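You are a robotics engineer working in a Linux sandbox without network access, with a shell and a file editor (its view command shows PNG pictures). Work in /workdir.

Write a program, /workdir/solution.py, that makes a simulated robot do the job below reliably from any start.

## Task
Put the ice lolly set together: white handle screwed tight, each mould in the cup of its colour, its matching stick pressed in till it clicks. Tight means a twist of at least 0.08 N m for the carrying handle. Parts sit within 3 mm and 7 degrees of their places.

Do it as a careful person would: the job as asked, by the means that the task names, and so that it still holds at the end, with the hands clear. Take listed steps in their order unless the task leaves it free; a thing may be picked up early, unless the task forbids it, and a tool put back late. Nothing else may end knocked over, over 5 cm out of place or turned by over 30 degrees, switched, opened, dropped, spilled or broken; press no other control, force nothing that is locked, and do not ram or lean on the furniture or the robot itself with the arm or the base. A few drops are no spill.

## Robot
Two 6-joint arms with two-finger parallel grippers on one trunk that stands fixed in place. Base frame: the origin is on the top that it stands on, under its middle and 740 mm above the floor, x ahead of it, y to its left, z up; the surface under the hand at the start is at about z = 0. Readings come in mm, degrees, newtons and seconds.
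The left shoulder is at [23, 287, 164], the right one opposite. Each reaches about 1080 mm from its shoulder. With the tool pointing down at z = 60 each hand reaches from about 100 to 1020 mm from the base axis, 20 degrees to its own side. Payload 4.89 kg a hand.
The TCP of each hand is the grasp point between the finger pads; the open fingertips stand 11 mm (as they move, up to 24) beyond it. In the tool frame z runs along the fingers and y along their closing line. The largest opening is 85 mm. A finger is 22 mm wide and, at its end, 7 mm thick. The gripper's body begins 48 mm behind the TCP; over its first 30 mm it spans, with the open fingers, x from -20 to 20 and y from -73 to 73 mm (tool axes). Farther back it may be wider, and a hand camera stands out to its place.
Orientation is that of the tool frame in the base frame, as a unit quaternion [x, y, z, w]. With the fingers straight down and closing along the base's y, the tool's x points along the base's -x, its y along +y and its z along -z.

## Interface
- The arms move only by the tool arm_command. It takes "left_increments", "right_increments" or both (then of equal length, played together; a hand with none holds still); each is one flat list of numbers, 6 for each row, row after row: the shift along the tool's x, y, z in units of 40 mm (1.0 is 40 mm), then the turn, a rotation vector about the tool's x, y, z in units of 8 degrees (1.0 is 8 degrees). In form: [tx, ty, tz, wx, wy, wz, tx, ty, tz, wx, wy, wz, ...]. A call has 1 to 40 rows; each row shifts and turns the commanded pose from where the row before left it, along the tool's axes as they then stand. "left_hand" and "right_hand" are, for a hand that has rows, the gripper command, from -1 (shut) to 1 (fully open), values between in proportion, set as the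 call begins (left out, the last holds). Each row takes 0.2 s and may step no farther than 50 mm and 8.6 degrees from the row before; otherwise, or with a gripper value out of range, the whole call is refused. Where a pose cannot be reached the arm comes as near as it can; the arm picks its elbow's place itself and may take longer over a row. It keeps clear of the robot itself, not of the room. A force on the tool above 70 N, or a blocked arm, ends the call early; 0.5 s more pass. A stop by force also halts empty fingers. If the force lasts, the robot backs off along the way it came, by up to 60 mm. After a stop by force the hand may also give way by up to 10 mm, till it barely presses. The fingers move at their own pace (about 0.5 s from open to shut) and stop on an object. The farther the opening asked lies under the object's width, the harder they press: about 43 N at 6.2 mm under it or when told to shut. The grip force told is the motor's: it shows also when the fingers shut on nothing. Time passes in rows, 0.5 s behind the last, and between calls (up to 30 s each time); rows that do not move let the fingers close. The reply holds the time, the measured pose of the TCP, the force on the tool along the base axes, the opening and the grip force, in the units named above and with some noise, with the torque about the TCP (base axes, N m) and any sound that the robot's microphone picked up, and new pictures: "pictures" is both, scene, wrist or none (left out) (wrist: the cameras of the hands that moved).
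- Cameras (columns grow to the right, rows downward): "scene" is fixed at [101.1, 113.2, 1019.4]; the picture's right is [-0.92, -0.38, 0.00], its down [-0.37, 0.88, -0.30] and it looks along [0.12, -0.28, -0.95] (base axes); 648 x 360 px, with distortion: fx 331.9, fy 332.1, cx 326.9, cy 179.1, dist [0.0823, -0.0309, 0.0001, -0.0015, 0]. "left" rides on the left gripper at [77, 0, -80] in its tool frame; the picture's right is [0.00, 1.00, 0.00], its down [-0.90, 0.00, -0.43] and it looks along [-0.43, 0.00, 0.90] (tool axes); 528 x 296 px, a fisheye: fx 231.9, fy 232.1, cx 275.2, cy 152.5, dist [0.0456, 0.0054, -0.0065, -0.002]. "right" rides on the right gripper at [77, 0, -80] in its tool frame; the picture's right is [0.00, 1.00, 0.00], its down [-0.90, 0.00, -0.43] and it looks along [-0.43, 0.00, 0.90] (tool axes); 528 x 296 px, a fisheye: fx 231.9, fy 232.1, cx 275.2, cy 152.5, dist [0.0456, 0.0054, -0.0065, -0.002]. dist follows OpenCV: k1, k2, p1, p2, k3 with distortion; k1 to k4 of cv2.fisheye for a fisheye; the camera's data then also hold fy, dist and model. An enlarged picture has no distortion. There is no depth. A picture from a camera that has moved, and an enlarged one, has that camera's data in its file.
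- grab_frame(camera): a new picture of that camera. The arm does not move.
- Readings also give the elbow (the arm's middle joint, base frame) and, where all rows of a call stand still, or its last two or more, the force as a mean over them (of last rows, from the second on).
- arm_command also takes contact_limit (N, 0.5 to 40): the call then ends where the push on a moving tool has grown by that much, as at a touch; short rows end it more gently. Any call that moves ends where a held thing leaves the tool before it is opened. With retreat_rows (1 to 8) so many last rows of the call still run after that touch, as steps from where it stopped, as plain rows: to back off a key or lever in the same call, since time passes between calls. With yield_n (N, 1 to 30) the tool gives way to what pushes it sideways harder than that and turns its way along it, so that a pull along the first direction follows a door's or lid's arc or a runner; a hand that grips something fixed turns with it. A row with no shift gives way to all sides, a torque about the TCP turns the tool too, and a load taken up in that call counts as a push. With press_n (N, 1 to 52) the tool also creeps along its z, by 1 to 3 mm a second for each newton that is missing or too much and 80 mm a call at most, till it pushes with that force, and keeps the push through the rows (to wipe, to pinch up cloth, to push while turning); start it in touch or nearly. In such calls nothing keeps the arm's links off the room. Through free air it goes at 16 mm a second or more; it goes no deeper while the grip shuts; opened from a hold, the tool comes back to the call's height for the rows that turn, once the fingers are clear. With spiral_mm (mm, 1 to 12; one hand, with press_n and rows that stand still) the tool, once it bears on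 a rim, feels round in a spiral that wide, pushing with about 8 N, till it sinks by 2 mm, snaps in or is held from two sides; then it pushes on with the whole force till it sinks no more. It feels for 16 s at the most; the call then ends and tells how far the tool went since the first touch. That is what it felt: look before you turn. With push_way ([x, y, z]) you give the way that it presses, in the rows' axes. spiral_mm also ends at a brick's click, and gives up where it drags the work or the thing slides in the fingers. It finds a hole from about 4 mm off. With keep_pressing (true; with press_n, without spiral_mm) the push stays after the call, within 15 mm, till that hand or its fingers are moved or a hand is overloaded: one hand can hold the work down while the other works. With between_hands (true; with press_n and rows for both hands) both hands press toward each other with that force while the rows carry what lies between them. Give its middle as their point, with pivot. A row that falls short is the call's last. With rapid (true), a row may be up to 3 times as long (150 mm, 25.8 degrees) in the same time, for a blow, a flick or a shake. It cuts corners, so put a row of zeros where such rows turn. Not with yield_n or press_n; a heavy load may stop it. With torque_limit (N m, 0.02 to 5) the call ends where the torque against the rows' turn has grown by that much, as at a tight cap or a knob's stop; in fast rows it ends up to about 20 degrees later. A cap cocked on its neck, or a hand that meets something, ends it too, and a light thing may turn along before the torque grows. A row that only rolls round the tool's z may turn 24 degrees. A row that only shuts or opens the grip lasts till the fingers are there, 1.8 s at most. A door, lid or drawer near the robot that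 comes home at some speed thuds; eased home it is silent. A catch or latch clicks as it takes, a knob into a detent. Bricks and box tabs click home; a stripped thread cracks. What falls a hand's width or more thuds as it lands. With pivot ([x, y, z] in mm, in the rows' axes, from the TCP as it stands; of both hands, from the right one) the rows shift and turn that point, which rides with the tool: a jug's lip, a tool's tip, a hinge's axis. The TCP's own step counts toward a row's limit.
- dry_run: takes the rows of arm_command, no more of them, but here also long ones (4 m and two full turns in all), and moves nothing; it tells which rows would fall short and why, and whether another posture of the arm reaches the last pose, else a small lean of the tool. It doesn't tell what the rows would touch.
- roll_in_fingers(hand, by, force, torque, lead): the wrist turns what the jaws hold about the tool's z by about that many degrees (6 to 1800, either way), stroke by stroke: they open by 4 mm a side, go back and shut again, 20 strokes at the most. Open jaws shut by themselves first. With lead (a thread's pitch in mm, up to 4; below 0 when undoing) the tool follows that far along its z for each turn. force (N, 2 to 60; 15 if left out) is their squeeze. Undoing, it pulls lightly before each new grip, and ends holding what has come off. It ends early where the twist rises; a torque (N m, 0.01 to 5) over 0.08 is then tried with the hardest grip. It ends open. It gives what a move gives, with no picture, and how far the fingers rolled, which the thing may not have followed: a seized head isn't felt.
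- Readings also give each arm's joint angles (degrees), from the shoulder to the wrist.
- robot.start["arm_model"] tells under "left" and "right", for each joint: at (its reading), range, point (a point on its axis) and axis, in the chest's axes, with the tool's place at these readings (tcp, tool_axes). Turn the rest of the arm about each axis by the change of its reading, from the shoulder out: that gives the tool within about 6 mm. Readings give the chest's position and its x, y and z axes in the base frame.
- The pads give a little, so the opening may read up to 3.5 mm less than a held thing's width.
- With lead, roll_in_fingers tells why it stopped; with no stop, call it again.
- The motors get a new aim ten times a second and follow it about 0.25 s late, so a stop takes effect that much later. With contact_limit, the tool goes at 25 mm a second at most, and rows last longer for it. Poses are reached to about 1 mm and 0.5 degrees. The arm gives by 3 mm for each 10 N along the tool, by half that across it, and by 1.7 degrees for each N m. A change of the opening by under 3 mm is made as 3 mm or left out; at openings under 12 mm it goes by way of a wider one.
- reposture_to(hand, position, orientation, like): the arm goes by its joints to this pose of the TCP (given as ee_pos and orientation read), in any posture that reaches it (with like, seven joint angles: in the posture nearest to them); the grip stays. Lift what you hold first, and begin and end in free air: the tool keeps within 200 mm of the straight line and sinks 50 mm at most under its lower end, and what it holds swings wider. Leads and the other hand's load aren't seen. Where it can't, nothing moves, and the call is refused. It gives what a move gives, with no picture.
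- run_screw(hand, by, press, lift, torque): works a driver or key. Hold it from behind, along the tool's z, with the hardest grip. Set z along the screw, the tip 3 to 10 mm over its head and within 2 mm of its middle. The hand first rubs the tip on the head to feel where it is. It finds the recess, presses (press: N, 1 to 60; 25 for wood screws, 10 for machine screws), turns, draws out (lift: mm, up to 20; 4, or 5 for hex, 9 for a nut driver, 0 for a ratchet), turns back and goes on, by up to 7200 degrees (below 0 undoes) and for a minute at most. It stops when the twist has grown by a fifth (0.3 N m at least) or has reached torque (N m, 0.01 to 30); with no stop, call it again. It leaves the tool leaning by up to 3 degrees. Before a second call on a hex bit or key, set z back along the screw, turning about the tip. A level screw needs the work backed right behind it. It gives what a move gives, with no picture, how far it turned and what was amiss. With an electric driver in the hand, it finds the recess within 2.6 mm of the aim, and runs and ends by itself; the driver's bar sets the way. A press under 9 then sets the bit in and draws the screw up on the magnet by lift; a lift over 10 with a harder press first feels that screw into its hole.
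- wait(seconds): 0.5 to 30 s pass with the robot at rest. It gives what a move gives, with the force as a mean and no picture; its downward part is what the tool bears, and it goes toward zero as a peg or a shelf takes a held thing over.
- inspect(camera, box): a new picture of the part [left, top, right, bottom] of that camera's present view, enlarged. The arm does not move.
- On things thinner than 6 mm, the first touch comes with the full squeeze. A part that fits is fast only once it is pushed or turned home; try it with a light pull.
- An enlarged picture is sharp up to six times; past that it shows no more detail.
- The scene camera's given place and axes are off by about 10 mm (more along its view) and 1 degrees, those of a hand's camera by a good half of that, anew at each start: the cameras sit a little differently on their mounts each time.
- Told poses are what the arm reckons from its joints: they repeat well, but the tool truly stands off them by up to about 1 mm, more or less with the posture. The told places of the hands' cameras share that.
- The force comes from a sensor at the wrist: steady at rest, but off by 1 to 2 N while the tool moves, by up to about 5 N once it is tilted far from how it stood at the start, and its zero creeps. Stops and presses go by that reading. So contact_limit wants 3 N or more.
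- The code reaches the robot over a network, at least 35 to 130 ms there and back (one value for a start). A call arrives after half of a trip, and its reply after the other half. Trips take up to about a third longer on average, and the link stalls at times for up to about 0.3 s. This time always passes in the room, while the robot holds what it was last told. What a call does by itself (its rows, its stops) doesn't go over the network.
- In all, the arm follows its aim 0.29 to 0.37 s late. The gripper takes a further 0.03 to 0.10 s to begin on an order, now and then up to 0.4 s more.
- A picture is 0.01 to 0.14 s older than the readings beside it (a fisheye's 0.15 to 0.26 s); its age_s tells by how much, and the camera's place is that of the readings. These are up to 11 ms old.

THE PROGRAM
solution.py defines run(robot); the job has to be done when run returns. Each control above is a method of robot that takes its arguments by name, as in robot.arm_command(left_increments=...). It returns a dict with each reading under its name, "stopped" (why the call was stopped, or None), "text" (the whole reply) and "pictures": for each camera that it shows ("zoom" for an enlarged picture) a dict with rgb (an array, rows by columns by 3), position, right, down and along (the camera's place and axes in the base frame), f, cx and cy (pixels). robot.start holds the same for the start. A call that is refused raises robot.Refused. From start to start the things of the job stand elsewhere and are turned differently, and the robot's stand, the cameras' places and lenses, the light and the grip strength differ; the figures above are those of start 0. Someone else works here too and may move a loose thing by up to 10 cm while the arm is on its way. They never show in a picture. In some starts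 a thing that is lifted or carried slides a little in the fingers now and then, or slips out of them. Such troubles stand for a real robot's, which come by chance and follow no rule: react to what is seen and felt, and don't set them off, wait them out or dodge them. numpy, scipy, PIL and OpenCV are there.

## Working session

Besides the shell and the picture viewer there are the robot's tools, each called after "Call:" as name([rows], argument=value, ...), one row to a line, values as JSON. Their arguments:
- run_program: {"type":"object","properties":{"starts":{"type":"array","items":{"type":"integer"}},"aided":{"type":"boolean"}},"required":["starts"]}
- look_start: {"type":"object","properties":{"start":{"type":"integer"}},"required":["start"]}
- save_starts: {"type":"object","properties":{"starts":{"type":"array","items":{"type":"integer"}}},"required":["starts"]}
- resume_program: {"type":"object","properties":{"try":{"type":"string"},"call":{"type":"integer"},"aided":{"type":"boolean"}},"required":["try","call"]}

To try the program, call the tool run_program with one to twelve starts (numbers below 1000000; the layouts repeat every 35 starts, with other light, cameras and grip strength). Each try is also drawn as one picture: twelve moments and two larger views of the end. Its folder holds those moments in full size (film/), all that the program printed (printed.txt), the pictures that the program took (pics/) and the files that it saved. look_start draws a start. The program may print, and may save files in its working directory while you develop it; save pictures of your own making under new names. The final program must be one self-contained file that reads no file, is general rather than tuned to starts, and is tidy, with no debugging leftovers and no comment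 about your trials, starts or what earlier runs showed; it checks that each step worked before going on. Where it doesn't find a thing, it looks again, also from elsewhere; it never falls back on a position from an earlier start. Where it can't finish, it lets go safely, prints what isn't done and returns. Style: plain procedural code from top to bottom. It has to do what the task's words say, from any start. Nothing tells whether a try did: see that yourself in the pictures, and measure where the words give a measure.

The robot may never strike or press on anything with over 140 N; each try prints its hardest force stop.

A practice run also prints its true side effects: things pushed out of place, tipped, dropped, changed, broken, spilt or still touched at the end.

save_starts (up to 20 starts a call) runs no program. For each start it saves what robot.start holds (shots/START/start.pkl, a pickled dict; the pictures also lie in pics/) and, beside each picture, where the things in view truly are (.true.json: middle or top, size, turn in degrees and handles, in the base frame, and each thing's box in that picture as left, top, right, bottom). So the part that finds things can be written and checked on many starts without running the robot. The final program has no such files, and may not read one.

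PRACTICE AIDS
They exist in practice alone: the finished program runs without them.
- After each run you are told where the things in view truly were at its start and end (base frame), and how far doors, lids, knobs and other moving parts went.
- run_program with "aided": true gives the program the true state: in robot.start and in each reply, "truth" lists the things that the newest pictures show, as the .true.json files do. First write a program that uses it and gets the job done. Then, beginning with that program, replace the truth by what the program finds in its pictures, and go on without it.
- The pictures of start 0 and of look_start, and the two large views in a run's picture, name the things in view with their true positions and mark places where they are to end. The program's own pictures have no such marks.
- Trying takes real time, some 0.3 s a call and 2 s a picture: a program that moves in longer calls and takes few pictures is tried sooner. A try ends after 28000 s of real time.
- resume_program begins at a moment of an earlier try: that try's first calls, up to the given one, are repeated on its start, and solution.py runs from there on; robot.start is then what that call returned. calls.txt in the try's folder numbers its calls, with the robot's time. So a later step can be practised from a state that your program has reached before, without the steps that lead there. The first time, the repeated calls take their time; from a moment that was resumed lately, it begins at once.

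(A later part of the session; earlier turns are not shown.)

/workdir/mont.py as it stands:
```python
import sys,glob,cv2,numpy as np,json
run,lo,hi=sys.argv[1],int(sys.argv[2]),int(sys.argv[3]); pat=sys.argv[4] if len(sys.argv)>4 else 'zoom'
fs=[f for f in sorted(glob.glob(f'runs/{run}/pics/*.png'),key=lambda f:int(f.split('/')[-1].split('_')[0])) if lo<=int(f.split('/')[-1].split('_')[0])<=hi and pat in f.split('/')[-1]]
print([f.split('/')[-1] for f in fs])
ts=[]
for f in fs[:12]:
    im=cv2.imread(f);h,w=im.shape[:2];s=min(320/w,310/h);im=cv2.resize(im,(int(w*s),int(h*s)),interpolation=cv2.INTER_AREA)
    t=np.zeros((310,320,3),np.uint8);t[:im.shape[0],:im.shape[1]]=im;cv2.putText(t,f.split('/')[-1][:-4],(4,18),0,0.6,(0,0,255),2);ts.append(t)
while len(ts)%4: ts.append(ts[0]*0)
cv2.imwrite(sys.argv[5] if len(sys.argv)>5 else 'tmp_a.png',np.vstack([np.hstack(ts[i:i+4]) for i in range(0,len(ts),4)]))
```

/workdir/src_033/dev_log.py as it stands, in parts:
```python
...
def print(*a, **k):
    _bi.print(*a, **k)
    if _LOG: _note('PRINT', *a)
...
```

```bash
cd /workdir && cat src/a_motion.py
```

```text
"""Puts the ice lolly set together: the handle first, then the moulds, then the sticks.

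Everything is found with the hand cameras, by fitting the outlines of simple solids to
colour masks.  A part that lies on the table is picked up by one hand and passed to the
other, which takes it by its top end and sets it in from above.

Lengths are in mm, angles in degrees, poses are 4 x 4 matrices in the base frame.  A part's
own z axis points up when it is in its place, and its origin is its middle.
"""
from functools import lru_cache

import cv2
import numpy as np
from scipy import ndimage
from scipy.sparse.csgraph import dijkstra
from scipy.spatial.transform import Rotation

HANDS = ("left", "right")
OTHER = {"left": "right", "right": "left"}
SIDE = {"left": 1.0, "right": -1.0}
COLOURS = ("yellow", "green", "orange", "pink", "blue", "purple")   # in the order of the cups round the stand
PARTS = ["white handle"] + [f"{colour} {part}" for part in ("mould", "stick") for colour in COLOURS]
UP = np.array([0.0, 0.0, 1.0])

# Solids, as slices (z0, z1, radius at z0, radius at z1, half size x, half size y, x, y):
# a rectangle with a round border, so a box, a cylinder or a cone.
SHAPES = {
    "mould": [(-41, 41, 15, 18.2, 0, 0, 0, 0)],
    "stick": [(-46, -1, 0.4, 0.4, 4.8, 1.6, 0, 0), (-1, 5, 12.5, 15.5, 0, 0, 0, 0),
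              (5, 9, 21.8, 21.8, 0, 0, 0, 0), (9, 45.5, 2.3, 2.3, 6.5, 3.5, 0, 0)],
    "handle": [(-60, -56, 17, 17, 0, 0, 0, 0), (-56, -42, 17, 7, 0, 0, 0, 0), (-42, 29.5, 7, 7, 0, 0, 0, 0),
               (29.5, 37, 9.7, 14.8, 0, 0, 0, 0), (37, 53, 14.8, 14.8, 0, 0, 0, 0), (53, 60, 14.8, 9.6, 0, 0, 0, 0)],
    "stand": [(3, 7.5, 88, 88, 0, 0, 0, 0), (0, 28, 80, 80, 0, 0, 0, 0), (26, 38, 4, 4, 0, 0, 0, 0)],
    "holder": [(56, 61.5, 0, 0, 66, 104, 0, 0), (0, 56, 0, 0, 66, 3, 0, 101), (0, 56, 0, 0, 66, 3, 0, -101)],
    "leaflet": [(0, 328, 0, 0, 4, 210, 4, 0)],
    "room": [(0, 100, 48, 48, 0, 0, 0, 0), (100, 1000, 32, 32, 0, 0, -15, 0),       # the robot's camera post
             (0, 270, 0, 0, 150, 300, 610, 660), (0, 150, 0, 0, 250, 300, 450, 730)],  # the next work place
    "walls": [(0, 1500, 0, 0, 100, 1500, 100, 0), (0, 1500, 0, 0, 1500, 100, 0, -100)],
}

CUP = (7.5, 28.5, 19.4, 20.7)   # z0, z1 and the radii there
CUP_CIRCLE = 60                 # the radius on which the cups stand
SEAT_HEIGHT = {"handle": 86, "mould": 49, "stick": 85}   # of a part's middle, when it is in its place
RING = np.array([(np.cos(t), np.sin(t)) for t in np.radians(np.arange(4.5, 360, 9))])
DICE = np.random.default_rng(0)

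now = {}      # the latest readings
cameras = {}  # each hand camera's lens, its told and its true place on the hand, and its colour gains
arms = {}     # each arm's joint axes, limits and collision spheres
things = {}   # name -> pose of all that stands or lies in the room
held = {}     # hand -> (name, the part's pose in the tool frame)
done = set()  # the parts that are in their places
clicked = set()   # the parts that were heard to click
setbacks = dict.fromkeys(PARTS + ["survey"], 0)   # how often each went wrong
PATIENCE = 8      # so many setbacks, and it is given up


class Failed(Exception):
    """A step did not work."""


# ---------------------------------------------------------------- geometry

def unit(v):
    return v / np.linalg.norm(v, axis=-1, keepdims=True)


def shift(x=0.0, y=0.0, z=0.0):
    pose = np.eye(4)
    pose[:3, 3] = x, y, z
    return pose


def turn(x=0.0, y=0.0, z=0.0):
    pose = np.eye(4)
    pose[:3, :3] = cv2.Rodrigues(np.radians([x, y, z]))[0]
    return pose


def frame(origin, z_axis, x_hint):
    """The pose at origin with that z axis, and with its x axis as near to x_hint as can be."""
    z = unit(np.array(z_axis, float))
    y = unit(np.cross(z, x_hint))
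    pose = np.eye(4)
    pose[:3] = np.column_stack([np.cross(y, z), y, z, origin])
    return pose


def apply(pose, points):
    return points @ np.swapaxes(pose[..., :3, :3], -1, -2) + pose[..., None, :3, 3]


def inv(pose):
    return np.linalg.inv(pose)


def angle(a, b):
    return np.degrees(np.arccos(np.clip(np.dot(unit(a), unit(b)), -1, 1)))


def step_between(a, b):
    """Shift and rotation vector that lead from pose a to pose b, in the axes of a."""
    relative = inv(a) @ b
    return relative[:3, 3], Rotation.from_matrix(relative[:3, :3]).as_rotvec(degrees=True)


def alike(a, b, distance, degrees):
    move, spin = step_between(a, b)
    return np.linalg.norm(move) < distance and np.linalg.norm(spin) < degrees


def line(a, b, step=30.0, turn_step=7.0):
    """Evenly spaced poses from a (left out) to b."""
    move, spin = step_between(a, b)
    count = int(max(1, np.ceil(np.linalg.norm(move) / step), np.ceil(np.linalg.norm(spin) / turn_step)))
    return [a @ shift(*move * i / count) @ turn(*spin * i / count) for i in range(1, count + 1)]


def kind(name):
    return name.split()[-1]


def in_hands():
    return [name for name, _ in held.values()]


# ---------------------------------------------------------------- the arms' model

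def load_arms(start):
    chest = np.eye(4)
    chest[:3] = np.column_stack([*start["chest axes"], start["chest position"]])
    moving = [0, 1, 3, 4, 5, 6]
    for hand in HANDS:
        model = start["arm_model"][hand]
        points = apply(chest, np.array(model["point"], float)[moving])
        axes = unit(np.array(model["axis"], float)[moving] @ chest[:3, :3].T)
        base, shoulder, elbow, wrist1, wrist2, flange = points
        out = unit(shoulder - base)
        tool = chest @ frame(model["tcp"], model["tool_axes"][2], model["tool_axes"][0])
        wrist3 = flange - 100 * tool[:3, 2]
        upper = elbow + out * np.dot(shoulder - elbow, out)
        links = [(0, base - 130 * UP, base + 10 * UP, 66), (1, base, shoulder + 20 * out, 64),
                 (2, shoulder, upper, 50), (2, upper + 12 * out, elbow, 62), (3, elbow, wrist1, 44),
                 (3, wrist1 - 15 * out, wrist2, 46), (4, wrist2, wrist3, 46),
                 (5, wrist2 + 0.24 * (wrist2 - wrist3), wrist2, 46), (5, wrist3 - 20 * tool[:3, 2], flange, 44)]
        spheres = [(link, *(a + (b - a) * t), radius) for link, a, b, radius in links
                   for t in np.linspace(0, 1, int(np.linalg.norm(b - a) / 45) + 2)]
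        arms[hand] = {"points": points, "axes": axes, "at": np.array(model["at"], float)[moving], "tool": tool,
                      "range": np.array(model["range"], float)[moving], "spheres": np.array(spheres),
                      "roll sense": np.sign(np.dot(axes[5], tool[:3, 2]))}


def link_poses(hand, q):
    """How each link has moved from the model's posture, for joint angles q (..., 6)."""
    arm = arms[hand]
    pose = np.broadcast_to(np.eye(4), q.shape[:-1] + (4, 4))
    poses = [pose]
    for i in range(6):
        spin = np.radians(q[..., i] - arm["at"][i])[..., None, None]
        cross = np.cross(np.eye(3), arm["axes"][i])
        joint = np.zeros(pose.shape)
        joint[..., :3, :3] = np.eye(3) + np.sin(spin) * cross + (1 - np.cos(spin)) * (cross @ cross)
        joint[..., :3, 3] = arm["points"][i] - joint[..., :3, :3] @ arm["points"][i]
        joint[..., 3, 3] = 1
        pose = pose @ joint
        poses.append(pose)
    return np.stack(poses, axis=-3)


def tool_at(hand, q):
    return link_poses(hand, q)[..., 6, :, :] @ arms[hand]["tool"]


def solve(hand, goals, seed=None):
    """Joint angles (elbow up) for tool poses (n, 4, 4), and which of them are well within the limits."""
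    arm = arms[hand]
    goals = np.asarray(goals)
    if seed is None:
        reach = goals[:, :3, 3] - 242 * goals[:, :3, 2] - arm["points"][0]
        bearing = -SIDE[hand] * np.arctan2(reach[:, 1], reach[:, 0])
        offset = np.arcsin(133 / np.maximum(np.hypot(reach[:, 0], reach[:, 1]), 140))
        q = np.tile([0.0, 5.0, 95.0, 100.0, 90.0, 0.0], (len(goals), 1))
        q[:, 0] = np.degrees(bearing - offset)
        start = tool_at(hand, q)
        roll = np.arctan2(np.sum(goals[:, :3, 0] * start[:, :3, 1], -1), np.sum(goals[:, :3, 0] * start[:, :3, 0], -1))
        q[:, 5] = np.degrees(roll) * arm["roll sense"]
    else:
        q = np.array(np.broadcast_to(seed, (len(goals), 6)))
    for _ in range(30):
        links = link_poses(hand, q)
        tool = links[:, 6] @ arm["tool"]
        spin = Rotation.from_matrix(goals[:, :3, :3] @ np.swapaxes(tool[:, :3, :3], 1, 2)).as_rotvec()
        error = np.hstack([goals[:, :3, 3] - tool[:, :3, 3], 300 * spin])
        if np.abs(error).max() < 0.02:
            break
        axes = np.einsum("njab,jb->nja", links[:, :6, :3, :3], arm["axes"])
        points = np.einsum("njab,jb->nja", links[:, :6, :3, :3], arm["points"]) + links[:, :6, :3, 3]
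        jacobian = np.concatenate([np.cross(axes, tool[:, None, :3, 3] - points), 300 * axes], axis=2)
        change = np.linalg.solve(jacobian @ np.swapaxes(jacobian, 1, 2) + 25 * np.eye(6), jacobian @ error[..., None])
        change = np.degrees(change[..., 0])
        q = q + change / np.maximum(1, np.abs(change).max(axis=1, keepdims=True) / 15)
    if seed is None:
        q[:, 5] = (q[:, 5] + 180) % 360 - 180
    inside = np.all((q > arm["range"][:, 0] + 2) & (q < arm["range"][:, 1] - 2), axis=1)
    return q, inside & (np.abs(error).max(axis=1) < 0.5) & (q[:, 2] > 18) & (np.abs(q[:, 4] - 90) < 70)


def tool_pose(hand):
    pose = shift(*now[hand + "_ee_pos"])
    pose[:3, :3] = Rotation.from_quat(now[hand + "_orientation"]).as_matrix()
    return pose


def joints(hand):
    return solve(hand, [tool_pose(hand)], np.delete(now[hand + "_joint angles"], 2))[0][0]


def wrist_roll(hand):
    """The last joint's angle, counted in the sense that screws in."""
    return arms[hand]["roll sense"] * now[hand + "_joint angles"][6]


# ---------------------------------------------------------------- clearance

def tip_depth(width):
    """How far the fingertips stand beyond the TCP at that opening."""
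    return np.sqrt(57 ** 2 - (width / 2 - 7.7) ** 2) - 33


@lru_cache(maxsize=None)
def hand_spheres(width):
    """Spheres (x, y, z, radius) in the tool frame that fill the gripper and its camera."""
    tip, half = tip_depth(width), width / 2
    spheres = [(80, 0, -98, 23), (52, 0, -115, 12), (-43, 0, -103, 27), (0, 0, -125, 40), (0, 0, -160, 40)]
    for side in (1, -1):
        spheres += [(x, side * (half + 3.5), tip - 3.5, 3.7) for x in (-7.7, 0, 7.7)]
        spheres += [(0, side * 12, -68, 23), (0, side * 22, -90, 23)]
        knuckle, heel = np.array([half + 24, tip - 51]), np.array([58, -57 - 0.33 * width])
        for x in (-1, 1):
            spheres += [(5 * x, side * (half + 6.5), tip - back, 6.8) for back in (11, 21, 31)]
            spheres += [(7 * x, side * (half + 9), tip - 45, 10)]
            spheres += [(6 * x, side * y, z, 10.5) for y, z in np.linspace(knuckle, heel, 4)]
    return np.array(spheres, float)


def part_spheres(name):
    spheres = []
    for z0, z1, r0, r1, a, b, _, _ in SHAPES[kind(name)]:
        radius = max(r0, r1) + max(a, b)
        if z1 - z0 < radius:
            around = np.radians(np.arange(0, 360, 30))
            spheres += [((radius - 4) * np.cos(t), (radius - 4) * np.sin(t), (z0 + z1) / 2, 4.5) for t in around]
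        else:
            spheres += [(0, 0, z, radius) for z in np.linspace(z0 + radius / 2, z1 - radius / 2, 5)]
    return np.array(spheres, float)


def distance_to(name, pose, points):
    """Signed distance of points from a thing's solid."""
    local = apply(inv(pose), points)
    nearest = np.full(points.shape[:-1], np.inf)
    for z0, z1, r0, r1, a, b, x, y in SHAPES[kind(name)]:
        dx, dy = np.abs(local[..., 0] - x) - a, np.abs(local[..., 1] - y) - b
        radius = np.interp(local[..., 2], [z0, z1], [r0, r1])
        across = np.hypot(np.maximum(dx, 0), np.maximum(dy, 0)) + np.minimum(np.maximum(dx, dy), 0) - radius
        along = np.maximum(z0 - local[..., 2], local[..., 2] - z1)
        outside = np.hypot(np.maximum(across, 0), np.maximum(along, 0))
        nearest = np.minimum(nearest, outside + np.minimum(np.maximum(across, along), 0))
    return nearest


def robot_spheres(hand, q, width, load=None):
    """Centres (n, m, 3), radii and link numbers of an arm's spheres; the hand is link 6, its load link 7."""
    arm = arms[hand]
    links = link_poses(hand, q)
    tool = links[:, 6] @ arm["tool"]
    numbers = arm["spheres"][:, 0].astype(int)
    centres = apply(links[:, numbers], arm["spheres"][:, None, 1:4])[:, :, 0]
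    groups = [(centres, arm["spheres"][:, 4], numbers)]
    gripper = np.array([hand_spheres(round(opening)) for opening in np.atleast_1d(width)])
    groups.append((apply(tool, gripper[..., :3]), gripper[0, :, 3], np.full(gripper.shape[1], 6)))
    if load:
        part = part_spheres(load[0])
        groups.append((apply(tool @ load[1], part[:, :3]), part[:, 3], np.full(len(part), 7)))
    return tuple(np.concatenate(column, axis=-2 if i == 0 else 0) for i, column in enumerate(zip(*groups)))


def gap_between(centres, radii, other_centres, other_radii):
    square = (np.sum(centres ** 2, -1)[..., None] + np.sum(other_centres ** 2, -1)[..., None, :]
              - 2 * centres @ np.swapaxes(other_centres, -1, -2))
    return (np.sqrt(np.maximum(square, 0)) - radii[:, None] - other_radii).min(axis=(-1, -2))


def gaps_to_all(hand, q, width, load=None, ignore=(), other_q=None):
    """The gaps, for each posture (n, 6), to the table (the first column is that of the fingers and the load), to each
    thing and to the robot, with the other arm where it is or at other_q.  Gaps to the walls count threefold, and
    those to the robot are less the margin that it keeps to itself, or a wider one for the load."""
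    centres, radii, link = robot_spheres(hand, q, width, load)
    points, sizes = centres[:, link >= 2], radii[link >= 2]
    heights, tips = centres[..., 2] - radii, (link == 7) | (radii < 7)
    gaps = [heights[:, tips].min(axis=1), heights[:, ~tips & (link >= 2)].min(axis=1)]
    gaps += [(distance_to(name, pose, points) - sizes).min(axis=1) * (3 if name == "walls" else 1)
             for name, pose in things.items() if name not in ignore]
    padded = radii + np.where(link == 7, 30, 14)
    gaps += [gap_between(centres[:, outer], padded[outer], centres[:, inner], radii[inner])
             for outer, inner in ((link >= 5, link <= 2), (link >= 6, link == 3))]
    other = OTHER[hand]
    other_q = joints(other) if other_q is None else other_q
    theirs, their_radii, _ = robot_spheres(other, other_q[None], now[other + "_width"], held.get(other))
    return np.column_stack(gaps + [gap_between(points, sizes, theirs[0], their_radii) - 10])


def clearance(hand, q, width, load=None, ignore=(), other_q=None):
    """The least gap for each posture; the fingers and the load may come close to the table."""
    gaps = gaps_to_all(hand, q, width, load, ignore, other_q)
    return np.minimum(6 * gaps[:, 0], gaps[:, 1:].min(axis=1))


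# ---------------------------------------------------------------- moving

def increments(hand, poses):
    """The rows that lead the tool through the poses, as one flat list."""
    steps = [step_between(a, b) for a, b in zip([tool_pose(hand), *poses], poses)]
    return [float(value) for move, spin in steps for value in (*move / 40, *spin / 8)]


def in_reach(robot, hand, poses):
    """Whether the robot would let the tool go through the poses."""
    return "fall short" not in robot.dry_run(**{hand + "_increments": increments(hand, poses)})["text"]


def follow(robot, hand, poses, rest=1, **options):
    """Leads the tool through the poses, a row each, and lets it settle.  Returns why it stopped, or None."""
    rows = increments(hand, poses) + [0.0] * 6 * rest
    for first in range(0, len(rows), 240):
        now.update(robot.arm_command(**{hand + "_increments": rows[first:first + 240]}, **options))
        if "heard: snap" in now["text"] and hand in held:
            clicked.add(held[hand][0])
        if now["stopped"]:
            break
    return now["stopped"]


def slide(robot, hand, goal, step=25.0, **options):
    """Moves the tool in a straight line."""
    return follow(robot, hand, line(tool_pose(hand), goal, step), **options)


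def set_opening(robot, hand, width):
    follow(robot, hand, [], rest=3, **{hand + "_hand": float(np.clip(width / 42.5 - 1, -1, 1))})
    return now[hand + "_width"]


def between(hand, a, b, step):
    """Postures from a (left out) to b, so close that the tool steps by at most that much, and by 7 degrees."""
    fine = a + (b - a) * np.linspace(0, 1, 61)[:, None]
    tool = tool_at(hand, fine)
    moves = np.linalg.norm(np.diff(tool[:, :3, 3], axis=0), axis=1) / step
    cosines = (np.einsum("nab,nab->n", tool[1:, :3, :3], tool[:-1, :3, :3]) - 1) / 2
    spins = np.degrees(np.arccos(np.clip(cosines, -1, 1))) / 7
    length = np.r_[0, np.cumsum(np.maximum(moves, spins) + 1e-9)]
    marks = np.linspace(0, length[-1], int(length[-1]) + 2)[1:]
    return a + (b - a) * np.interp(marks, length, np.linspace(0, 1, 61))[:, None]


def raised(hand, q):
    """Ways to raise the tool from a posture: straight up, aslant, or by stretching the elbow."""
    moves = [shift(z=rise) for rise in (50, 110, 200)]
    moves += [shift(*80 * way, rise) for way in RING[::10] for rise in (25, 110)]
    higher, good = solve(hand, np.array(moves) @ tool_at(hand, q), q)
    return [*higher[good], *(q - bend * np.array([0, 0, 1, 1, 0, 0]) for bend in (10, 20, 35) if q[2] - bend > 20)]


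def stops_between(hand, start, goal):
    """Postures that a route might pass: over its ends, near the straight line between them, and far off it."""
    shares = DICE.uniform(0.1, 0.9, (150, 1))
    vias = start + (goal - start) * shares
    first, last = tool_at(hand, np.array([start, goal]))[:, :3, 3]
    poses = tool_at(hand, vias[:20])
    poses[:, :3, 3] = first + (last - first) * shares[:20] + DICE.normal([0, 0, 40], 35, (20, 3))
    near, good = solve(hand, poses, vias[:20])
    far = vias + DICE.normal([0, -5, -15, -15, 0, 0], [20, 15, 15, 15, 15, 20], vias.shape)
    far = far[(np.abs(far[:, [2, 4]] - 90) < 65).all(axis=1) & (np.abs(far[:, 5]) < 170)]
    return np.vstack([*raised(hand, start), *raised(hand, goal), near[good], far])


def plan_route(hand, goal):
    """Postures to pass on a short and clear way to the goal posture; none if there is no such way.  A part is carried
    low and over the middle of the table, where it does not get far if it falls."""
    start, width, load = joints(hand), now[hand + "_width"], held.get(hand)

    def room(q):
        """The gaps, with a wish to pass over things that may have been moved unseen."""
        gaps = gaps_to_all(hand, q, width, load)
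        gaps[:, 0] = np.minimum(gaps[:, 0], np.maximum(gaps[:, 0] - 70, 10))
        return gaps

    ends = [(room(q[None]), tool_at(hand, q)[:3, 3]) for q in (start, goal)]

    def risk(q):
        """How far each posture's least gap is under 25, but for what the route's ends make unavoidable, and how far it
        takes a load out of the way."""
        gaps, way = room(q), tool_at(hand, q)[:, :3, 3]
        unavoidable = np.min([gap - 2 + np.linalg.norm(way - end, axis=1)[:, None] / 10 for gap, end in ends], axis=0)
        least = np.where(gaps < unavoidable, gaps, 25).min(axis=1, initial=25)
        astray = np.linalg.norm(way - np.clip(way, (100, -380, 0), (420, 230, 220)), axis=1) / 10 if load else 0
        return np.where(least < -1, np.inf, 25 - np.minimum(least, 4 * least - 24) + astray)

    stops = stops_between(hand, start, goal)
    stops = np.vstack([start, goal, stops[np.isfinite(risk(stops))][:90]])
    lengths = np.linalg.norm((stops[:, None] - stops) * [1, 1, 1, 0.5, 0.5, 0.3], axis=2) / 8 + 0.5
    cost = lengths + np.maximum.outer(*[risk(stops)] * 2) / 2
    tried = np.zeros(cost.shape, bool)

    def cheapest(costs):
        before, route = dijkstra(costs, indices=1, return_predecessors=True)[1], [0]
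        while before[route[-1]] >= 0:
            route.append(before[route[-1]])
        return route if len(route) > 1 else []

    for attempt in range(600):
        route = cheapest(cost)
        untried = [leg for leg in zip(route, route[1:]) if not tried[leg]]
        if not untried or (attempt > 60 and cheapest(np.where(tried, cost, np.inf))):
            break
        for a, b in untried:
            tried[a, b] = tried[b, a] = True
            cost[a, b] = cost[b, a] = lengths[a, b] + risk(between(hand, stops[a], stops[b], 15.0)).max()
    return stops[cheapest(np.where(tried, cost, np.inf))]


def find_way(hand, goal):
    """The tool's poses, a row apart, on a way to the goal that is clear of all that is known; none if there is none."""
    q, good = solve(hand, [goal])
    route = plan_route(hand, q[0]) if good[0] else []
    step = 35.0 if hand in held else 45.0
    return [pose for a, b in zip(route, route[1:]) for pose in tool_at(hand, between(hand, a, b, step))]


def travel(robot, hand, goal, rest=1):
    way = find_way(hand, goal)
    if not way:
        raise Failed(f"no clear way for the {hand} hand")
    stopped = follow(robot, hand, way, rest)
    if stopped or not alike(tool_pose(hand), goal, 5, 3):
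        raise Failed(f"the {hand} hand did not arrive ({stopped})")
```

```bash
cd /workdir && python mont.py 033_start257 440 534 zoom tmp_a.png
```

```text
['442_zoom.png', '447_zoom.png', '454_zoom.png', '456_zoom.png', '463_zoom.png', '469_zoom.png', '481_zoom.png', '488_zoom.png', '490_zoom.png', '524_zoom.png', '533_zoom.png']
```

View /workdir/tmp_a.png

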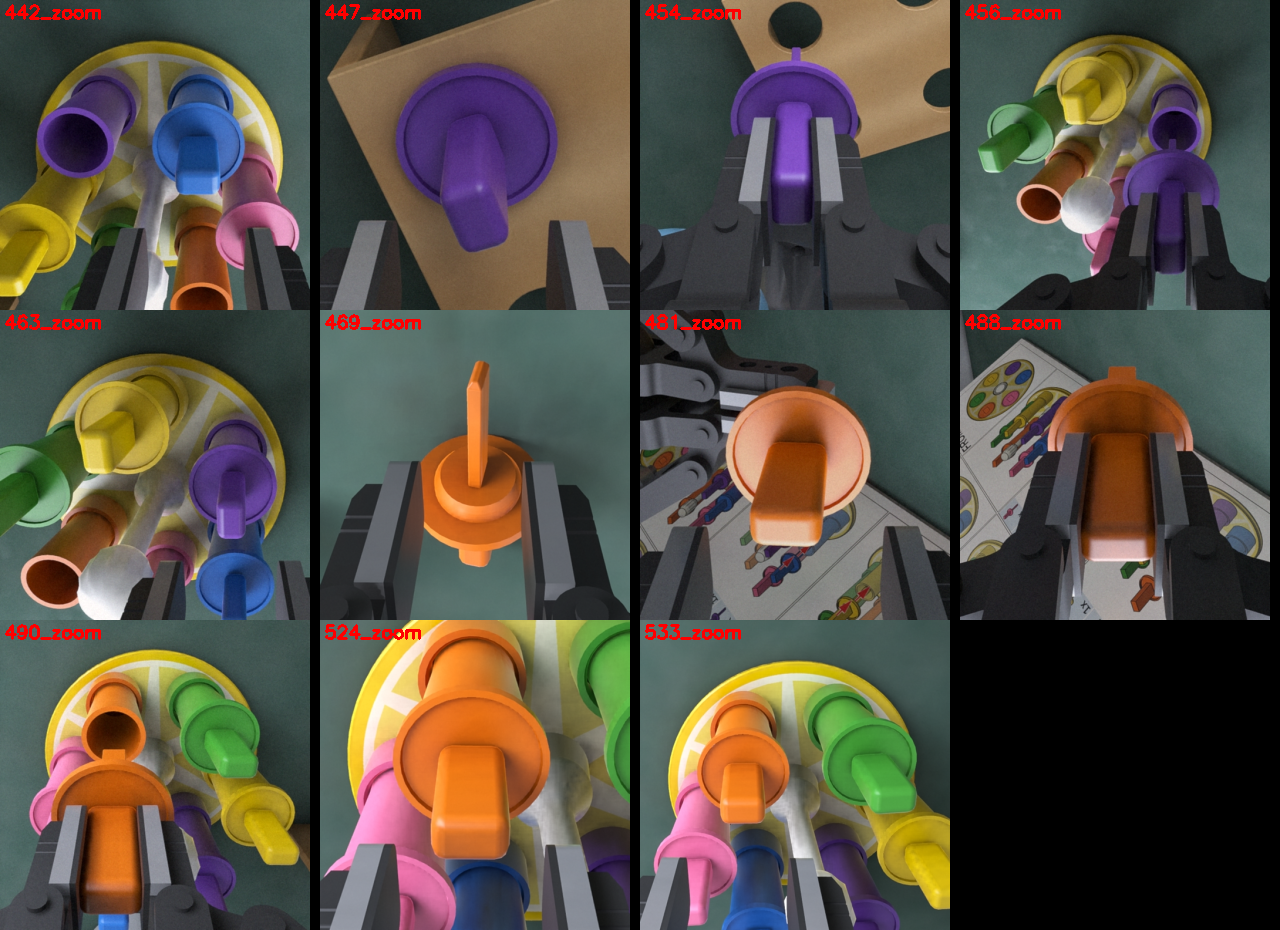

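```bash
cd /workdir && cat > probe_a.py <<'EOF'
import numpy as np
def show(tag, r):
    print('---', tag); print(r['text'][:1500])
    for t in r.get('truth', []) or []:
        if 'orange' in str(t.get('name', '')): print(t)
def run(robot):
    show('start', robot.start)
    hand = 'left' if robot.start['left_width'] < 30 and robot.start['left_grip_force'] > 10 else 'right'
    show('pic', robot.grab_frame(camera=hand))
    for f in (12, 22, 35):
        show(f'press {f}', robot.arm_command(**{hand + '_increments': [0.0] * 48}, press_n=f))
        r = robot.grab_frame(camera=hand)
        for t in r.get('truth', []) or []:
            if 'orange' in str(t.get('name', '')): print(t)
EOF
cp probe_a.py solution.py
```

```text
(no output)
```

Call:
resume_program(try="033_start257", call=445, aided=true)

```text
start 257: the program ran to its end; ended at 863 s after 7 calls; force stops 0; side effects: il stick orange is still touched; picture: runs/034_start257/film.png
truly, at the start (base frame, mm): lolly stand middle [232.0, -6.0, 19.0], turned -89.0 degrees; yellow lolly mould middle [249.0, 311.0, 41.0], turned 64.0 degrees; green lolly mould middle [278.0, 155.0, 41.0], turned -35.0 degrees; orange lolly mould middle [80.0, 195.0, 41.0], turned 45.0 degrees; pink lolly mould middle [346.0, 200.0, 41.0], turned 125.0 degrees; blue lolly mould middle [182.0, 224.0, 41.0], turned -23.0 degrees; purple lolly mould middle [426.0, 290.0, 41.0], turned 6.0 degrees; carrying handle middle [383.0, -58.0, 16.0], turned -89.0 degrees; yellow lolly stick middle [70.0, -187.0, 24.0], turned -135.0 degrees; green lolly stick middle [404.0, -276.0, 24.0], turned -165.0 degrees; orange lolly stick middle [91.0, -263.0, 24.0], turned 120.0 degrees; pink lolly stick middle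 [271.0, -342.0, 24.0], turned -61.0 degrees; purple lolly stick middle [188.0, -164.0, 57.0], turned -90.0 degrees; leaflet middle [553.0, -32.0, 133.0], turned -88.0 degrees; small lemon half middle [300.0, 410.0, 18.0], turned -90.0 degrees; stick holder middle [260.0, -200.0, 31.0], turned -90.0 degrees
truly, at the end (base frame, mm): lolly stand middle [232.0, -7.0, 19.0], turned -89.0 degrees; yellow lolly mould middle [233.0, -66.0, 49.0], turned -165.0 degrees; green lolly mould middle [285.0, -36.0, 49.0], turned -161.0 degrees; orange lolly mould middle [285.0, 23.0, 49.0], turned 11.0 degrees; pink lolly mould middle [231.0, 53.0, 49.0], turned 113.0 degrees; blue lolly mould middle [179.0, 22.0, 49.0], turned 38.0 degrees; purple lolly mould middle [181.0, -38.0, 49.0], turned 111.0 degrees; carrying handle middle [232.0, -7.0, 86.0], turned -179.0 degrees; yellow lolly stick middle [233.0, -66.0, 85.0], turned 91.0 degrees; green lolly stick middle [285.0, -36.0, 85.0], turned 91.0 degrees; orange lolly stick middle [290.0, 21.0, 89.0], turned 91.0 degrees; pink lolly stick middle [231.0, 53.0, 85.0], turned -89.0 degrees; blue lolly stick middle [179.0, 22.0, 85.0], turned -89.0 degrees; purple lolly stick middle [181.0, -38.0, 85.0], turned 91.0 degrees; stick holder middle [260.0, -200.0, 31.0], turned -90.0 degrees; leaflet middle [553.0, -32.0, 133.0], turned -88.0 degrees
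[-0.002, 1.0, -0.001, -0.002]
right_wrist_force: [-0.5, 0.8, 0.9]
right_mean force: [-0.36, 0.61, 0.83]
right_ft_torque: [-0.13, -0.06, 0.01]
right_width: 24.0
right_grip_force: 0.0
right_joint angles: [-5.5, -22.0, 0.0, 108.5, 86.3, 90.1, -5.7]
right_elbow: [-98.0, -397.9, 558.0]
left joints allow a turn about the tool's z of: [40.0, -310.0]
chest position: [-0.2, 0.0, 163.8]
chest axes: [[1.0, 0.0, 0.0002], [0.0, 1.0, 0.0], [-0.0002, 0.0, 1.0]]
head pan, tilt: [-23.9, 62.3]
{'name': 'orange lolly mould', 'centre': [284.0, 23.0, 49.0], 'size': [37.0, 37.0, 82.0], 'yaw': 10.0, 'tilt': 3, 'foot_top_z': [7.0, 91.0]}
{'name': 'orange lolly stick', 'centre': [290.0, 22.0, 90.0], 'size': [44.0, 44.0, 94.0], 'yaw': 91.0, 'tilt': 4, 'foot_top_z': [41.0, 138.0]}
{'name': 'orange lolly mould', 'centre': [284.0, 23.0, 49.0], 'size': [37.0, 37.0, 82.0], 'yaw': 10.0, 'tilt': 3, 'foot_top_z': [7.0, 91.0]}
{'name': 'orange lolly stick', 'centre': [290.0, 22.0, 90.0], 'size': [44.0, 44.0, 94.0], 'yaw': 91.0, 'tilt': 4, 'foot_top_z': [41.0, 138.0]}
--- press 35
t: 863.3
left_ee_pos: [287.0, 21.5, 125.9]
left_orientation: [1.0, 0.005, 0.019, 0.003]
left_wrist_force: [-1.2, 0.7, 35.1]
left_mean force: [-0.83, 0.28, 33.44]
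left_ft_torque: [-0.01, -0.15, 0.0]
left_width: 18.0
left_grip_force: 35.8
left_joint angles: [44.1, 1.5, 0.0, 123.4, 126.7, 91.4, -135.3]
left_elbow: [63.0, 407.0, 588.9]
right_ee_pos: [402.5, -319.0, 340.1]
right_orientation: [-0.002, 1.0, -0.001, -0.001]
right_wrist_force: [-0.7, 0.7, 0.8]
right_mean force: [-0.35, 0.6, 0.84]
right_ft_torque: [-0.12, -0.08, 0.02]
right_width: 24.0
right_grip_force: 0.1
right_joint angles: [-5.5, -22.0, 0.0, 108.5, 86.3, 90.1, -5.7]
right_elbow: [-98.0, -397.9, 558.0]
left joints allow a turn about the tool's z of: [40.0, -310.0]
chest position: [-0.2, 0.0, 163.8]
chest axes: [[1.0, 0.0, 0.0003], [0.0, 1.0, 0.0], [-0.0003, 0.0, 1.0]]
head pan, tilt: [-23.9, 62.3]
{'name': 'orange lolly mould', 'centre': [285.0, 23.0, 49.0], 'size': [37.0, 37.0, 82.0], 'yaw': 11.0, 'tilt': 3, 'foot_top_z': [7.0, 91.0]}
{'name': 'orange lolly stick', 'centre': [290.0, 21.0, 89.0], 'size': [44.0, 44.0, 94.0], 'yaw': 91.0, 'tilt': 5, 'foot_top_z': [41.0, 138.0]}
{'name': 'orange lolly mould', 'centre': [285.0, 23.0, 49.0], 'size': [37.0, 37.0, 82.0], 'yaw': 11.0, 'tilt': 3, 'foot_top_z': [7.0, 91.0]}
{'name': 'orange lolly stick', 'centre': [290.0, 21.0, 89.0], 'size': [44.0, 44.0, 94.0], 'yaw': 91.0, 'tilt': 5, 'foot_top_z': [41.0, 138.0]}
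```

```bash
cd /workdir && cp solution_033.py solution.py && grep -v -E "^(right_|chest|head|left joints|left_elbow|left_joint)" runs/034_start257/printed.txt | cut -c1-260; ls runs/034_start257/pics
```

```text
--- start
t: 856.2
left_ee_pos: [285.1, 22.7, 127.8]
left_orientation: [1.0, 0.006, 0.014, -0.002]
left_wrist_force: [0.5, -0.1, 1.5]
left_ft_torque: [-0.04, 0.0, 0.03]
left_width: 18.0
left_grip_force: 35.3
stopped in row 22 (left hand): the force on the tool changed by as much as was asked; the commanded pose now lies on the row's line, as far along as the tool got
{'name': 'orange lolly mould', 'centre': [283.0, 24.0, 49.0], 'size': [37.0, 37.0, 82.0], 'yaw': 10.0, 'tilt': 0, 'foot_top_z': [8.0, 90.0]}
{'name': 'orange lolly stick', 'centre': [287.0, 23.0, 91.0], 'size': [44.0, 44.0, 94.0], 'yaw': 91.0, 'tilt': 2, 'foot_top_z': [43.0, 138.0]}
--- pic
taken
{'name': 'orange lolly mould', 'centre': [283.0, 24.0, 49.0], 'size': [37.0, 37.0, 82.0], 'yaw': 10.0, 'tilt': 0, 'foot_top_z': [8.0, 90.0]}
{'name': 'orange lolly stick', 'centre': [287.0, 23.0, 91.0], 'size': [44.0, 44.0, 94.0], 'yaw': 91.0, 'tilt': 2, 'foot_top_z': [43.0, 138.0]}
--- press 12
t: 858.6
left_ee_pos: [286.0, 22.5, 127.1]
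left_orientation: [1.0, 0.006, 0.017, 0.001]
left_wrist_force: [0.9, -1.1, 11.9]
left_mean force: [1.06, -0.89, 10.37]
left_ft_torque: [-0.1, -0.12, 0.03]
left_width: 18.0
left_grip_force: 36.3
{'name': 'orange lolly mould', 'centre': [284.0, 24.0, 49.0], 'size': [37.0, 37.0, 82.0], 'yaw': 10.0, 'tilt': 1, 'foot_top_z': [7.0, 90.0]}
{'name': 'orange lolly stick', 'centre': [288.0, 22.0, 90.0], 'size': [44.0, 44.0, 94.0], 'yaw': 91.0, 'tilt': 2, 'foot_top_z': [42.0, 138.0]}
{'name': 'orange lolly mould', 'centre': [284.0, 24.0, 49.0], 'size': [37.0, 37.0, 82.0], 'yaw': 10.0, 'tilt': 1, 'foot_top_z': [7.0, 90.0]}
{'name': 'orange lolly stick', 'centre': [288.0, 22.0, 90.0], 'size': [44.0, 44.0, 94.0], 'yaw': 91.0, 'tilt': 2, 'foot_top_z': [42.0, 138.0]}
--- press 22
t: 860.9
left_ee_pos: [286.9, 21.7, 126.2]
left_orientation: [1.0, 0.006, 0.021, 0.003]
left_wrist_force: [1.6, -1.0, 20.8]
left_mean force: [1.68, -0.67, 19.93]
left_ft_torque: [-0.14, -0.28, 0.02]
left_width: 18.0
left_grip_force: 35.8
{'name': 'orange lolly mould', 'centre': [284.0, 23.0, 49.0], 'size': [37.0, 37.0, 82.0], 'yaw': 10.0, 'tilt': 3, 'foot_top_z': [7.0, 91.0]}
{'name': 'orange lolly stick', 'centre': [290.0, 22.0, 90.0], 'size': [44.0, 44.0, 94.0], 'yaw': 91.0, 'tilt': 4, 'foot_top_z': [41.0, 138.0]}
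{'name': 'orange lolly mould', 'centre': [284.0, 23.0, 49.0], 'size': [37.0, 37.0, 82.0], 'yaw': 10.0, 'tilt': 3, 'foot_top_z': [7.0, 91.0]}
{'name': 'orange lolly stick', 'centre': [290.0, 22.0, 90.0], 'size': [44.0, 44.0, 94.0], 'yaw': 91.0, 'tilt': 4, 'foot_top_z': [41.0, 138.0]}
--- press 35
t: 863.3
left_ee_pos: [287.0, 21.5, 125.9]
left_orientation: [1.0, 0.005, 0.019, 0.003]
left_wrist_force: [-1.2, 0.7, 35.1]
left_mean force: [-0.83, 0.28, 33.44]
left_ft_torque: [-0.01, -0.15, 0.0]
left_width: 18.0
left_grip_force: 35.8
{'name': 'orange lolly mould', 'centre': [285.0, 23.0, 49.0], 'size': [37.0, 37.0, 82.0], 'yaw': 11.0, 'tilt': 3, 'foot_top_z': [7.0, 91.0]}
{'name': 'orange lolly stick', 'centre': [290.0, 21.0, 89.0], 'size': [44.0, 44.0, 94.0], 'yaw': 91.0, 'tilt': 5, 'foot_top_z': [41.0, 138.0]}
{'name': 'orange lolly mould', 'centre': [285.0, 23.0, 49.0], 'size': [37.0, 37.0, 82.0], 'yaw': 11.0, 'tilt': 3, 'foot_top_z': [7.0, 91.0]}
{'name': 'orange lolly stick', 'centre': [290.0, 21.0, 89.0], 'size': [44.0, 44.0, 94.0], 'yaw': 91.0, 'tilt': 5, 'foot_top_z': [41.0, 138.0]}
496_left.json
496_left.png
498_left.json
498_left.png
500_left.json
500_left.png
502_left.json
502_left.png
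```

```bash
cd /workdir && cat src/c_grasp.py
```

```text
# ---------------------------------------------------------------- choosing grasps and places

# For a part held by its top end: where the fingertips come on its axis, and the opening to take and leave it with.
TOP_GRASP = {"mould": (19, 48), "stick": (19, 30), "handle": (31, 44)}
# For a part picked up from the side: places on its axis, the best first, with the opening to take it with.
SIDE_GRASPS = {"mould": [(-14, 50), (-26, 46), (22, 52)], "stick": [(-28, 24), (-20, 24), (-36, 24), (30, 34)],
               "handle": [(-5, 32), (-22, 32), (12, 32), (45, 46)]}
LOOK_GAP = 40   # how far short of a grasp the hand stops to look
ENTRY = {"handle": 12, "mould": 18, "stick": 51}   # how far above its seat a part begins to go in
HOVER = 22      # how far above that it is aimed
ROLLS = np.arange(0, 360, 15)


def top_grasp(name, roll, lean=0):
    """The tool's pose in the part's frame when it holds the part by the top end."""
    return shift(z=TOP_GRASP[kind(name)][0] + 11.5) @ turn(z=roll) @ turn(y=180 + lean) @ shift(z=-12)


def held_by_top(in_hand):
    return in_hand[2, 2] < -0.9 and in_hand[2, 3] > 20


def rate(hand, ways, width, load=None, ignore=()):
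    """The least clearance on each of several short ways of the tool (steps, ways, 4, 4), with the other arm parked;
    very low where a step is out of reach."""
    parked = solve(OTHER[hand], [PARK[OTHER[hand]]])[0][0]
    q, gap = None, np.inf
    for goals in ways:
        q, good = solve(hand, goals, q)
        gap = np.minimum(gap, np.where(good, clearance(hand, q, width, load, ignore, parked), -1000.0))
    return gap


def approach(goals, backs):
    """The ways that lead along the tool's axis to the goals."""
    return [goals @ shift(z=-back) for back in backs]


def rate_rolls(hand, name, in_hand):
    """For each turn of a held part about its axis: the tool's pose at the part's place, and the clearance there."""
    goals = np.array([place(name) @ turn(z=roll) @ inv(in_hand) for roll in ROLLS])
    ways = [shift(z=rise) @ goals for rise in (0, 25, 50, ENTRY[kind(name)] + HOVER)]
    return goals, rate(hand, ways, TOP_GRASP[kind(name)][1], ignore=[name])


def choose_roll(hand):
    """How to turn a held part about its axis to set it in.  Sticks go parallel, as in the leaflet, where they can."""
    name, in_hand = held[hand]
    goals, gap = rate_rolls(hand, name, in_hand)
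    if gap.max() < 1.5:
        return None
    outward = goals[:, :2, 0] @ (place(name) - things["stand"])[:2, 3] / CUP_CIRCLE
    score = np.minimum(gap, 10) + 3 * outward + 12 * (ROLLS % 180 == 0) * (kind(name) == "stick")
    score += np.minimum(rate(hand, [shift(z=100) @ goals], 85), 60) / 20
    if kind(name) == "handle":
        score -= np.maximum(arms[hand]["roll sense"] * solve(hand, goals)[0][:, 5] - 40, 0) / 10
    return ROLLS[np.where(gap < 1.5, -np.inf, score).argmax()]


def near_place(name):
    """Whether a loose part stands in its place already, though perhaps not pressed home."""
    off = things[name][:3, 3] - place(name)[:3, 3]
    return np.hypot(*off[:2]) < 5 and off[2] < 9 and things[name][2, 2] > 0.98


def list_grasps(name):
    """Ways to pick up a part: the tool's pose in the part's frame, the opening, and how awkward it is."""
    pose = things[name]
    axis = pose[:3, 2]
    grasps = []
    if axis[2] > 0.4:
        rolls = range(0, 360, 90 if kind(name) == "stick" else 20)
        leans = (0,) if kind(name) == "handle" else (0, -10, 10, -20, 20)
        grasps += [(top_grasp(name, roll, lean), TOP_GRASP[kind(name)][1], abs(lean) / 2)
                   for roll in rolls for lean in leans]
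    if near_place(name):
        return grasps
    for lean, spacing in ((0, 360), (14, 45), (28, 24), (40, 24), (52, 24)):
        for heading in np.degrees(np.arctan2(axis[1], axis[0])) + np.arange(0, 360, spacing):
            way = (turn(z=heading) @ turn(y=lean))[:3, :3] @ -UP
            for rank, (spot, opening) in enumerate(SIDE_GRASPS[kind(name)]):
                grasp = inv(pose) @ frame(pose[:3, 3] + spot * axis, way, axis + 1e-3 * pose[:3, 0]) @ shift(z=-15)
                hard_to_pass_on = spot > 15 or not 80 < angle(way, -axis) < 160
                cost = 10 + rank + lean / 7 + 14 * abs(way @ np.cross(axis, UP)) + 30 * hard_to_pass_on
                grasps += [(grasp @ turn(z=flip + skew), opening + abs(skew) / 4, cost + abs(skew) / 2)
                           for flip in (0, 180) for skew in (0, -20, 20)]
    return grasps


def rate_grasps(hand, name, listed):
    """Those of the listed grasps for which that hand has room, each with its merit, which is 18 at the most."""
    grasps, openings, costs = map(np.array, zip(*listed))
    clear = rate(hand, [things[name] @ grasps], openings) > 0
    if not clear.any():
        return []
    grasps, openings, costs, goals = grasps[clear], openings[clear], costs[clear], things[name] @ grasps[clear]
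    gaps = rate(hand, approach(goals, (100, LOOK_GAP, 20, 0)), openings, ignore=[name])
    room = np.minimum(rate(hand, approach(goals, [100]), openings), 40)
    lifted = rate(hand, [shift(z=rise) @ goals for rise in (0, 25, 50, 80)], 15, ignore=[name])
    merits = np.min([3 * gaps - 12, gaps, 0 * gaps + 14], axis=0) + room / 10 + np.clip(2 * lifted, -60, 0) - costs
    return list(zip(merits[gaps > 1], grasps[gaps > 1], openings[gaps > 1]))


def way_out(hand, tool, name, in_hand):
    """The tool's poses on the first stretch with a part that it has gripped.  One that stands is drawn out along its
    axis; one that lies is lifted, but first dragged along the table if it lies under or against something."""
    axis = (tool @ in_hand)[:3, 2]
    if held_by_top(in_hand) or axis[2] > 0.8:
        return line(tool, shift(*axis * (60 if kind(name) == "stick" else 25)) @ tool, 25)
    drags = np.vstack([[0, 0]] + [length * RING[::4] for length in (20, 45, 80)])
    steps = [(share, 6) for share in (0.2, 0.4, 0.6, 0.8, 1)] + [(1, rise) for rise in (20, 35, 50, 70)]
    ways = np.array([[shift(*share * drag, rise) @ tool for drag in drags] for share, rise in steps])
    gaps = rate(hand, ways, 15, (name, in_hand), ignore=[name])
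    best = np.argmax(np.minimum(gaps, 4) - np.linalg.norm(drags, axis=1) / 25)
    return list(ways[:, best] if best else ways[[6, 8], 0])


def can_fetch(robot, hand, name, grasp):
    """Whether the arm can get to a grasp, and take the part away from there."""
    park(robot, OTHER[hand])
    goal = things[name] @ grasp
    way = find_way(hand, goal @ shift(z=-100))
    onward = approach(goal, (100, 70, 40, 20, 0)) + way_out(hand, goal, name, inv(grasp))
    return bool(way) and in_reach(robot, hand, way[::len(way) // 25 + 1] + onward)


def choose_grasp(robot, name):
    """The hand, the tool's pose in the part's frame, and the opening with which to pick up a part.  The more often it
    has gone wrong, the more the choice is varied."""
    listed, options, refused = sorted(list_grasps(name), key=lambda grasp: grasp[2]), [], 0
    cramped = {hand: 10 - np.clip(rate_rolls(hand, name, inv(top_grasp(name, 0)))[1].max(), -20, 10) for hand in HANDS}
    while listed:
        batch, listed = listed[:100], listed[100:]
        for hand in HANDS:
            far_side = 2 * (SIDE[hand] * (things[name][1, 3] - 60) < 0)
            for merit, grasp, opening in rate_grasps(hand, name, batch):
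                setter = hand if held_by_top(inv(grasp)) else OTHER[hand]
                change = DICE.uniform(0, 3 * max(setbacks[name] - 1, 0))
                options.append((merit - far_side - cramped[setter] + change, hand, grasp, opening))
        options.sort(key=lambda option: option[0])
        while options and refused < 30 and (not listed or options[-1][0] > 14 - listed[0][2]):
            _, hand, grasp, opening = options.pop()
            if can_fetch(robot, hand, name, grasp):
                return hand, grasp, opening
            refused += 1
    raise Failed(f"no way to take hold of the {name}")


def choose_meeting(giver):
    """Where to pass a part on: its pose, and the taker's tool pose in the part's frame; None if it can't be done."""
    name, in_hand = held[giver]
    taker, tool, opening = OTHER[giver], inv(in_hand), TOP_GRASP[kind(name)][1]
    square = frame([0, 0, 0], UP, -tool[:3, 2] + 1e-3 * tool[:3, 0])
    slant = angle(tool[:3, 2], -UP) / 2
    spots = np.array([(x, y, z, heading, lean) for x in (260, 340, 420) for y in range(-320, 321, 80)
                      for z in (130, 190, 260) for heading in (-25, 0, 25) for lean in (-10, 5)])
    poses = np.array([shift(x, y, z) @ turn(z=90 * SIDE[taker] + heading) @ turn(y=slant + lean)
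                      for x, y, z, heading, lean in spots]) @ turn(z=180) @ inv(square)
    gaps = rate(giver, approach(poses @ tool, (0, 70)), 30, held[giver])
    spots, poses, gaps = spots[gaps > 15], poses[gaps > 15], gaps[gaps > 15]
    if len(spots) == 0:
        return None
    postures, width = solve(giver, poses @ tool)[0], now[giver + "_width"]
    mine, radii, link = robot_spheres(giver, postures, width + 20)
    gripping = robot_spheres(giver, postures, width)[0][:, link == 6]
    below = poses[:, :3, 3] * [1, 1, 0] + 30 * UP
    open_table = np.min([distance_to(other, pose, below) for other, pose in things.items()], axis=0)
    options = []
    for roll in (90, -90):
        grasp = square @ top_grasp(name, roll)
        ways = approach(poses @ grasp, (100, 0))
        gap = np.minimum(gaps, rate(taker, ways, opening))
        for goals in ways:
            theirs, their_radii, their_link = robot_spheres(taker, solve(taker, goals)[0], opening)
            my_arm, their_arm = link < 6, their_link < 6
            gap = np.min([gap, gap_between(mine, radii, theirs, their_radii) + 14,
                          gap_between(gripping, radii[link == 6], theirs, their_radii) + 14,
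                          gap_between(mine[:, my_arm], radii[my_arm], theirs, their_radii) - 10,
                          gap_between(mine, radii, theirs[:, their_arm], their_radii[their_arm]) - 10], axis=0)
        scores = np.minimum(gap, 35) + np.minimum(open_table, 70) / 3 - spots[:, 2] / 10 - np.abs(spots[:, 3]) / 25
        options += [(score, pose, grasp) for score, pose, room in zip(scores, poses, gap) if room > 15]
    return max(options, key=lambda option: option[0])[1:] if options else None
```

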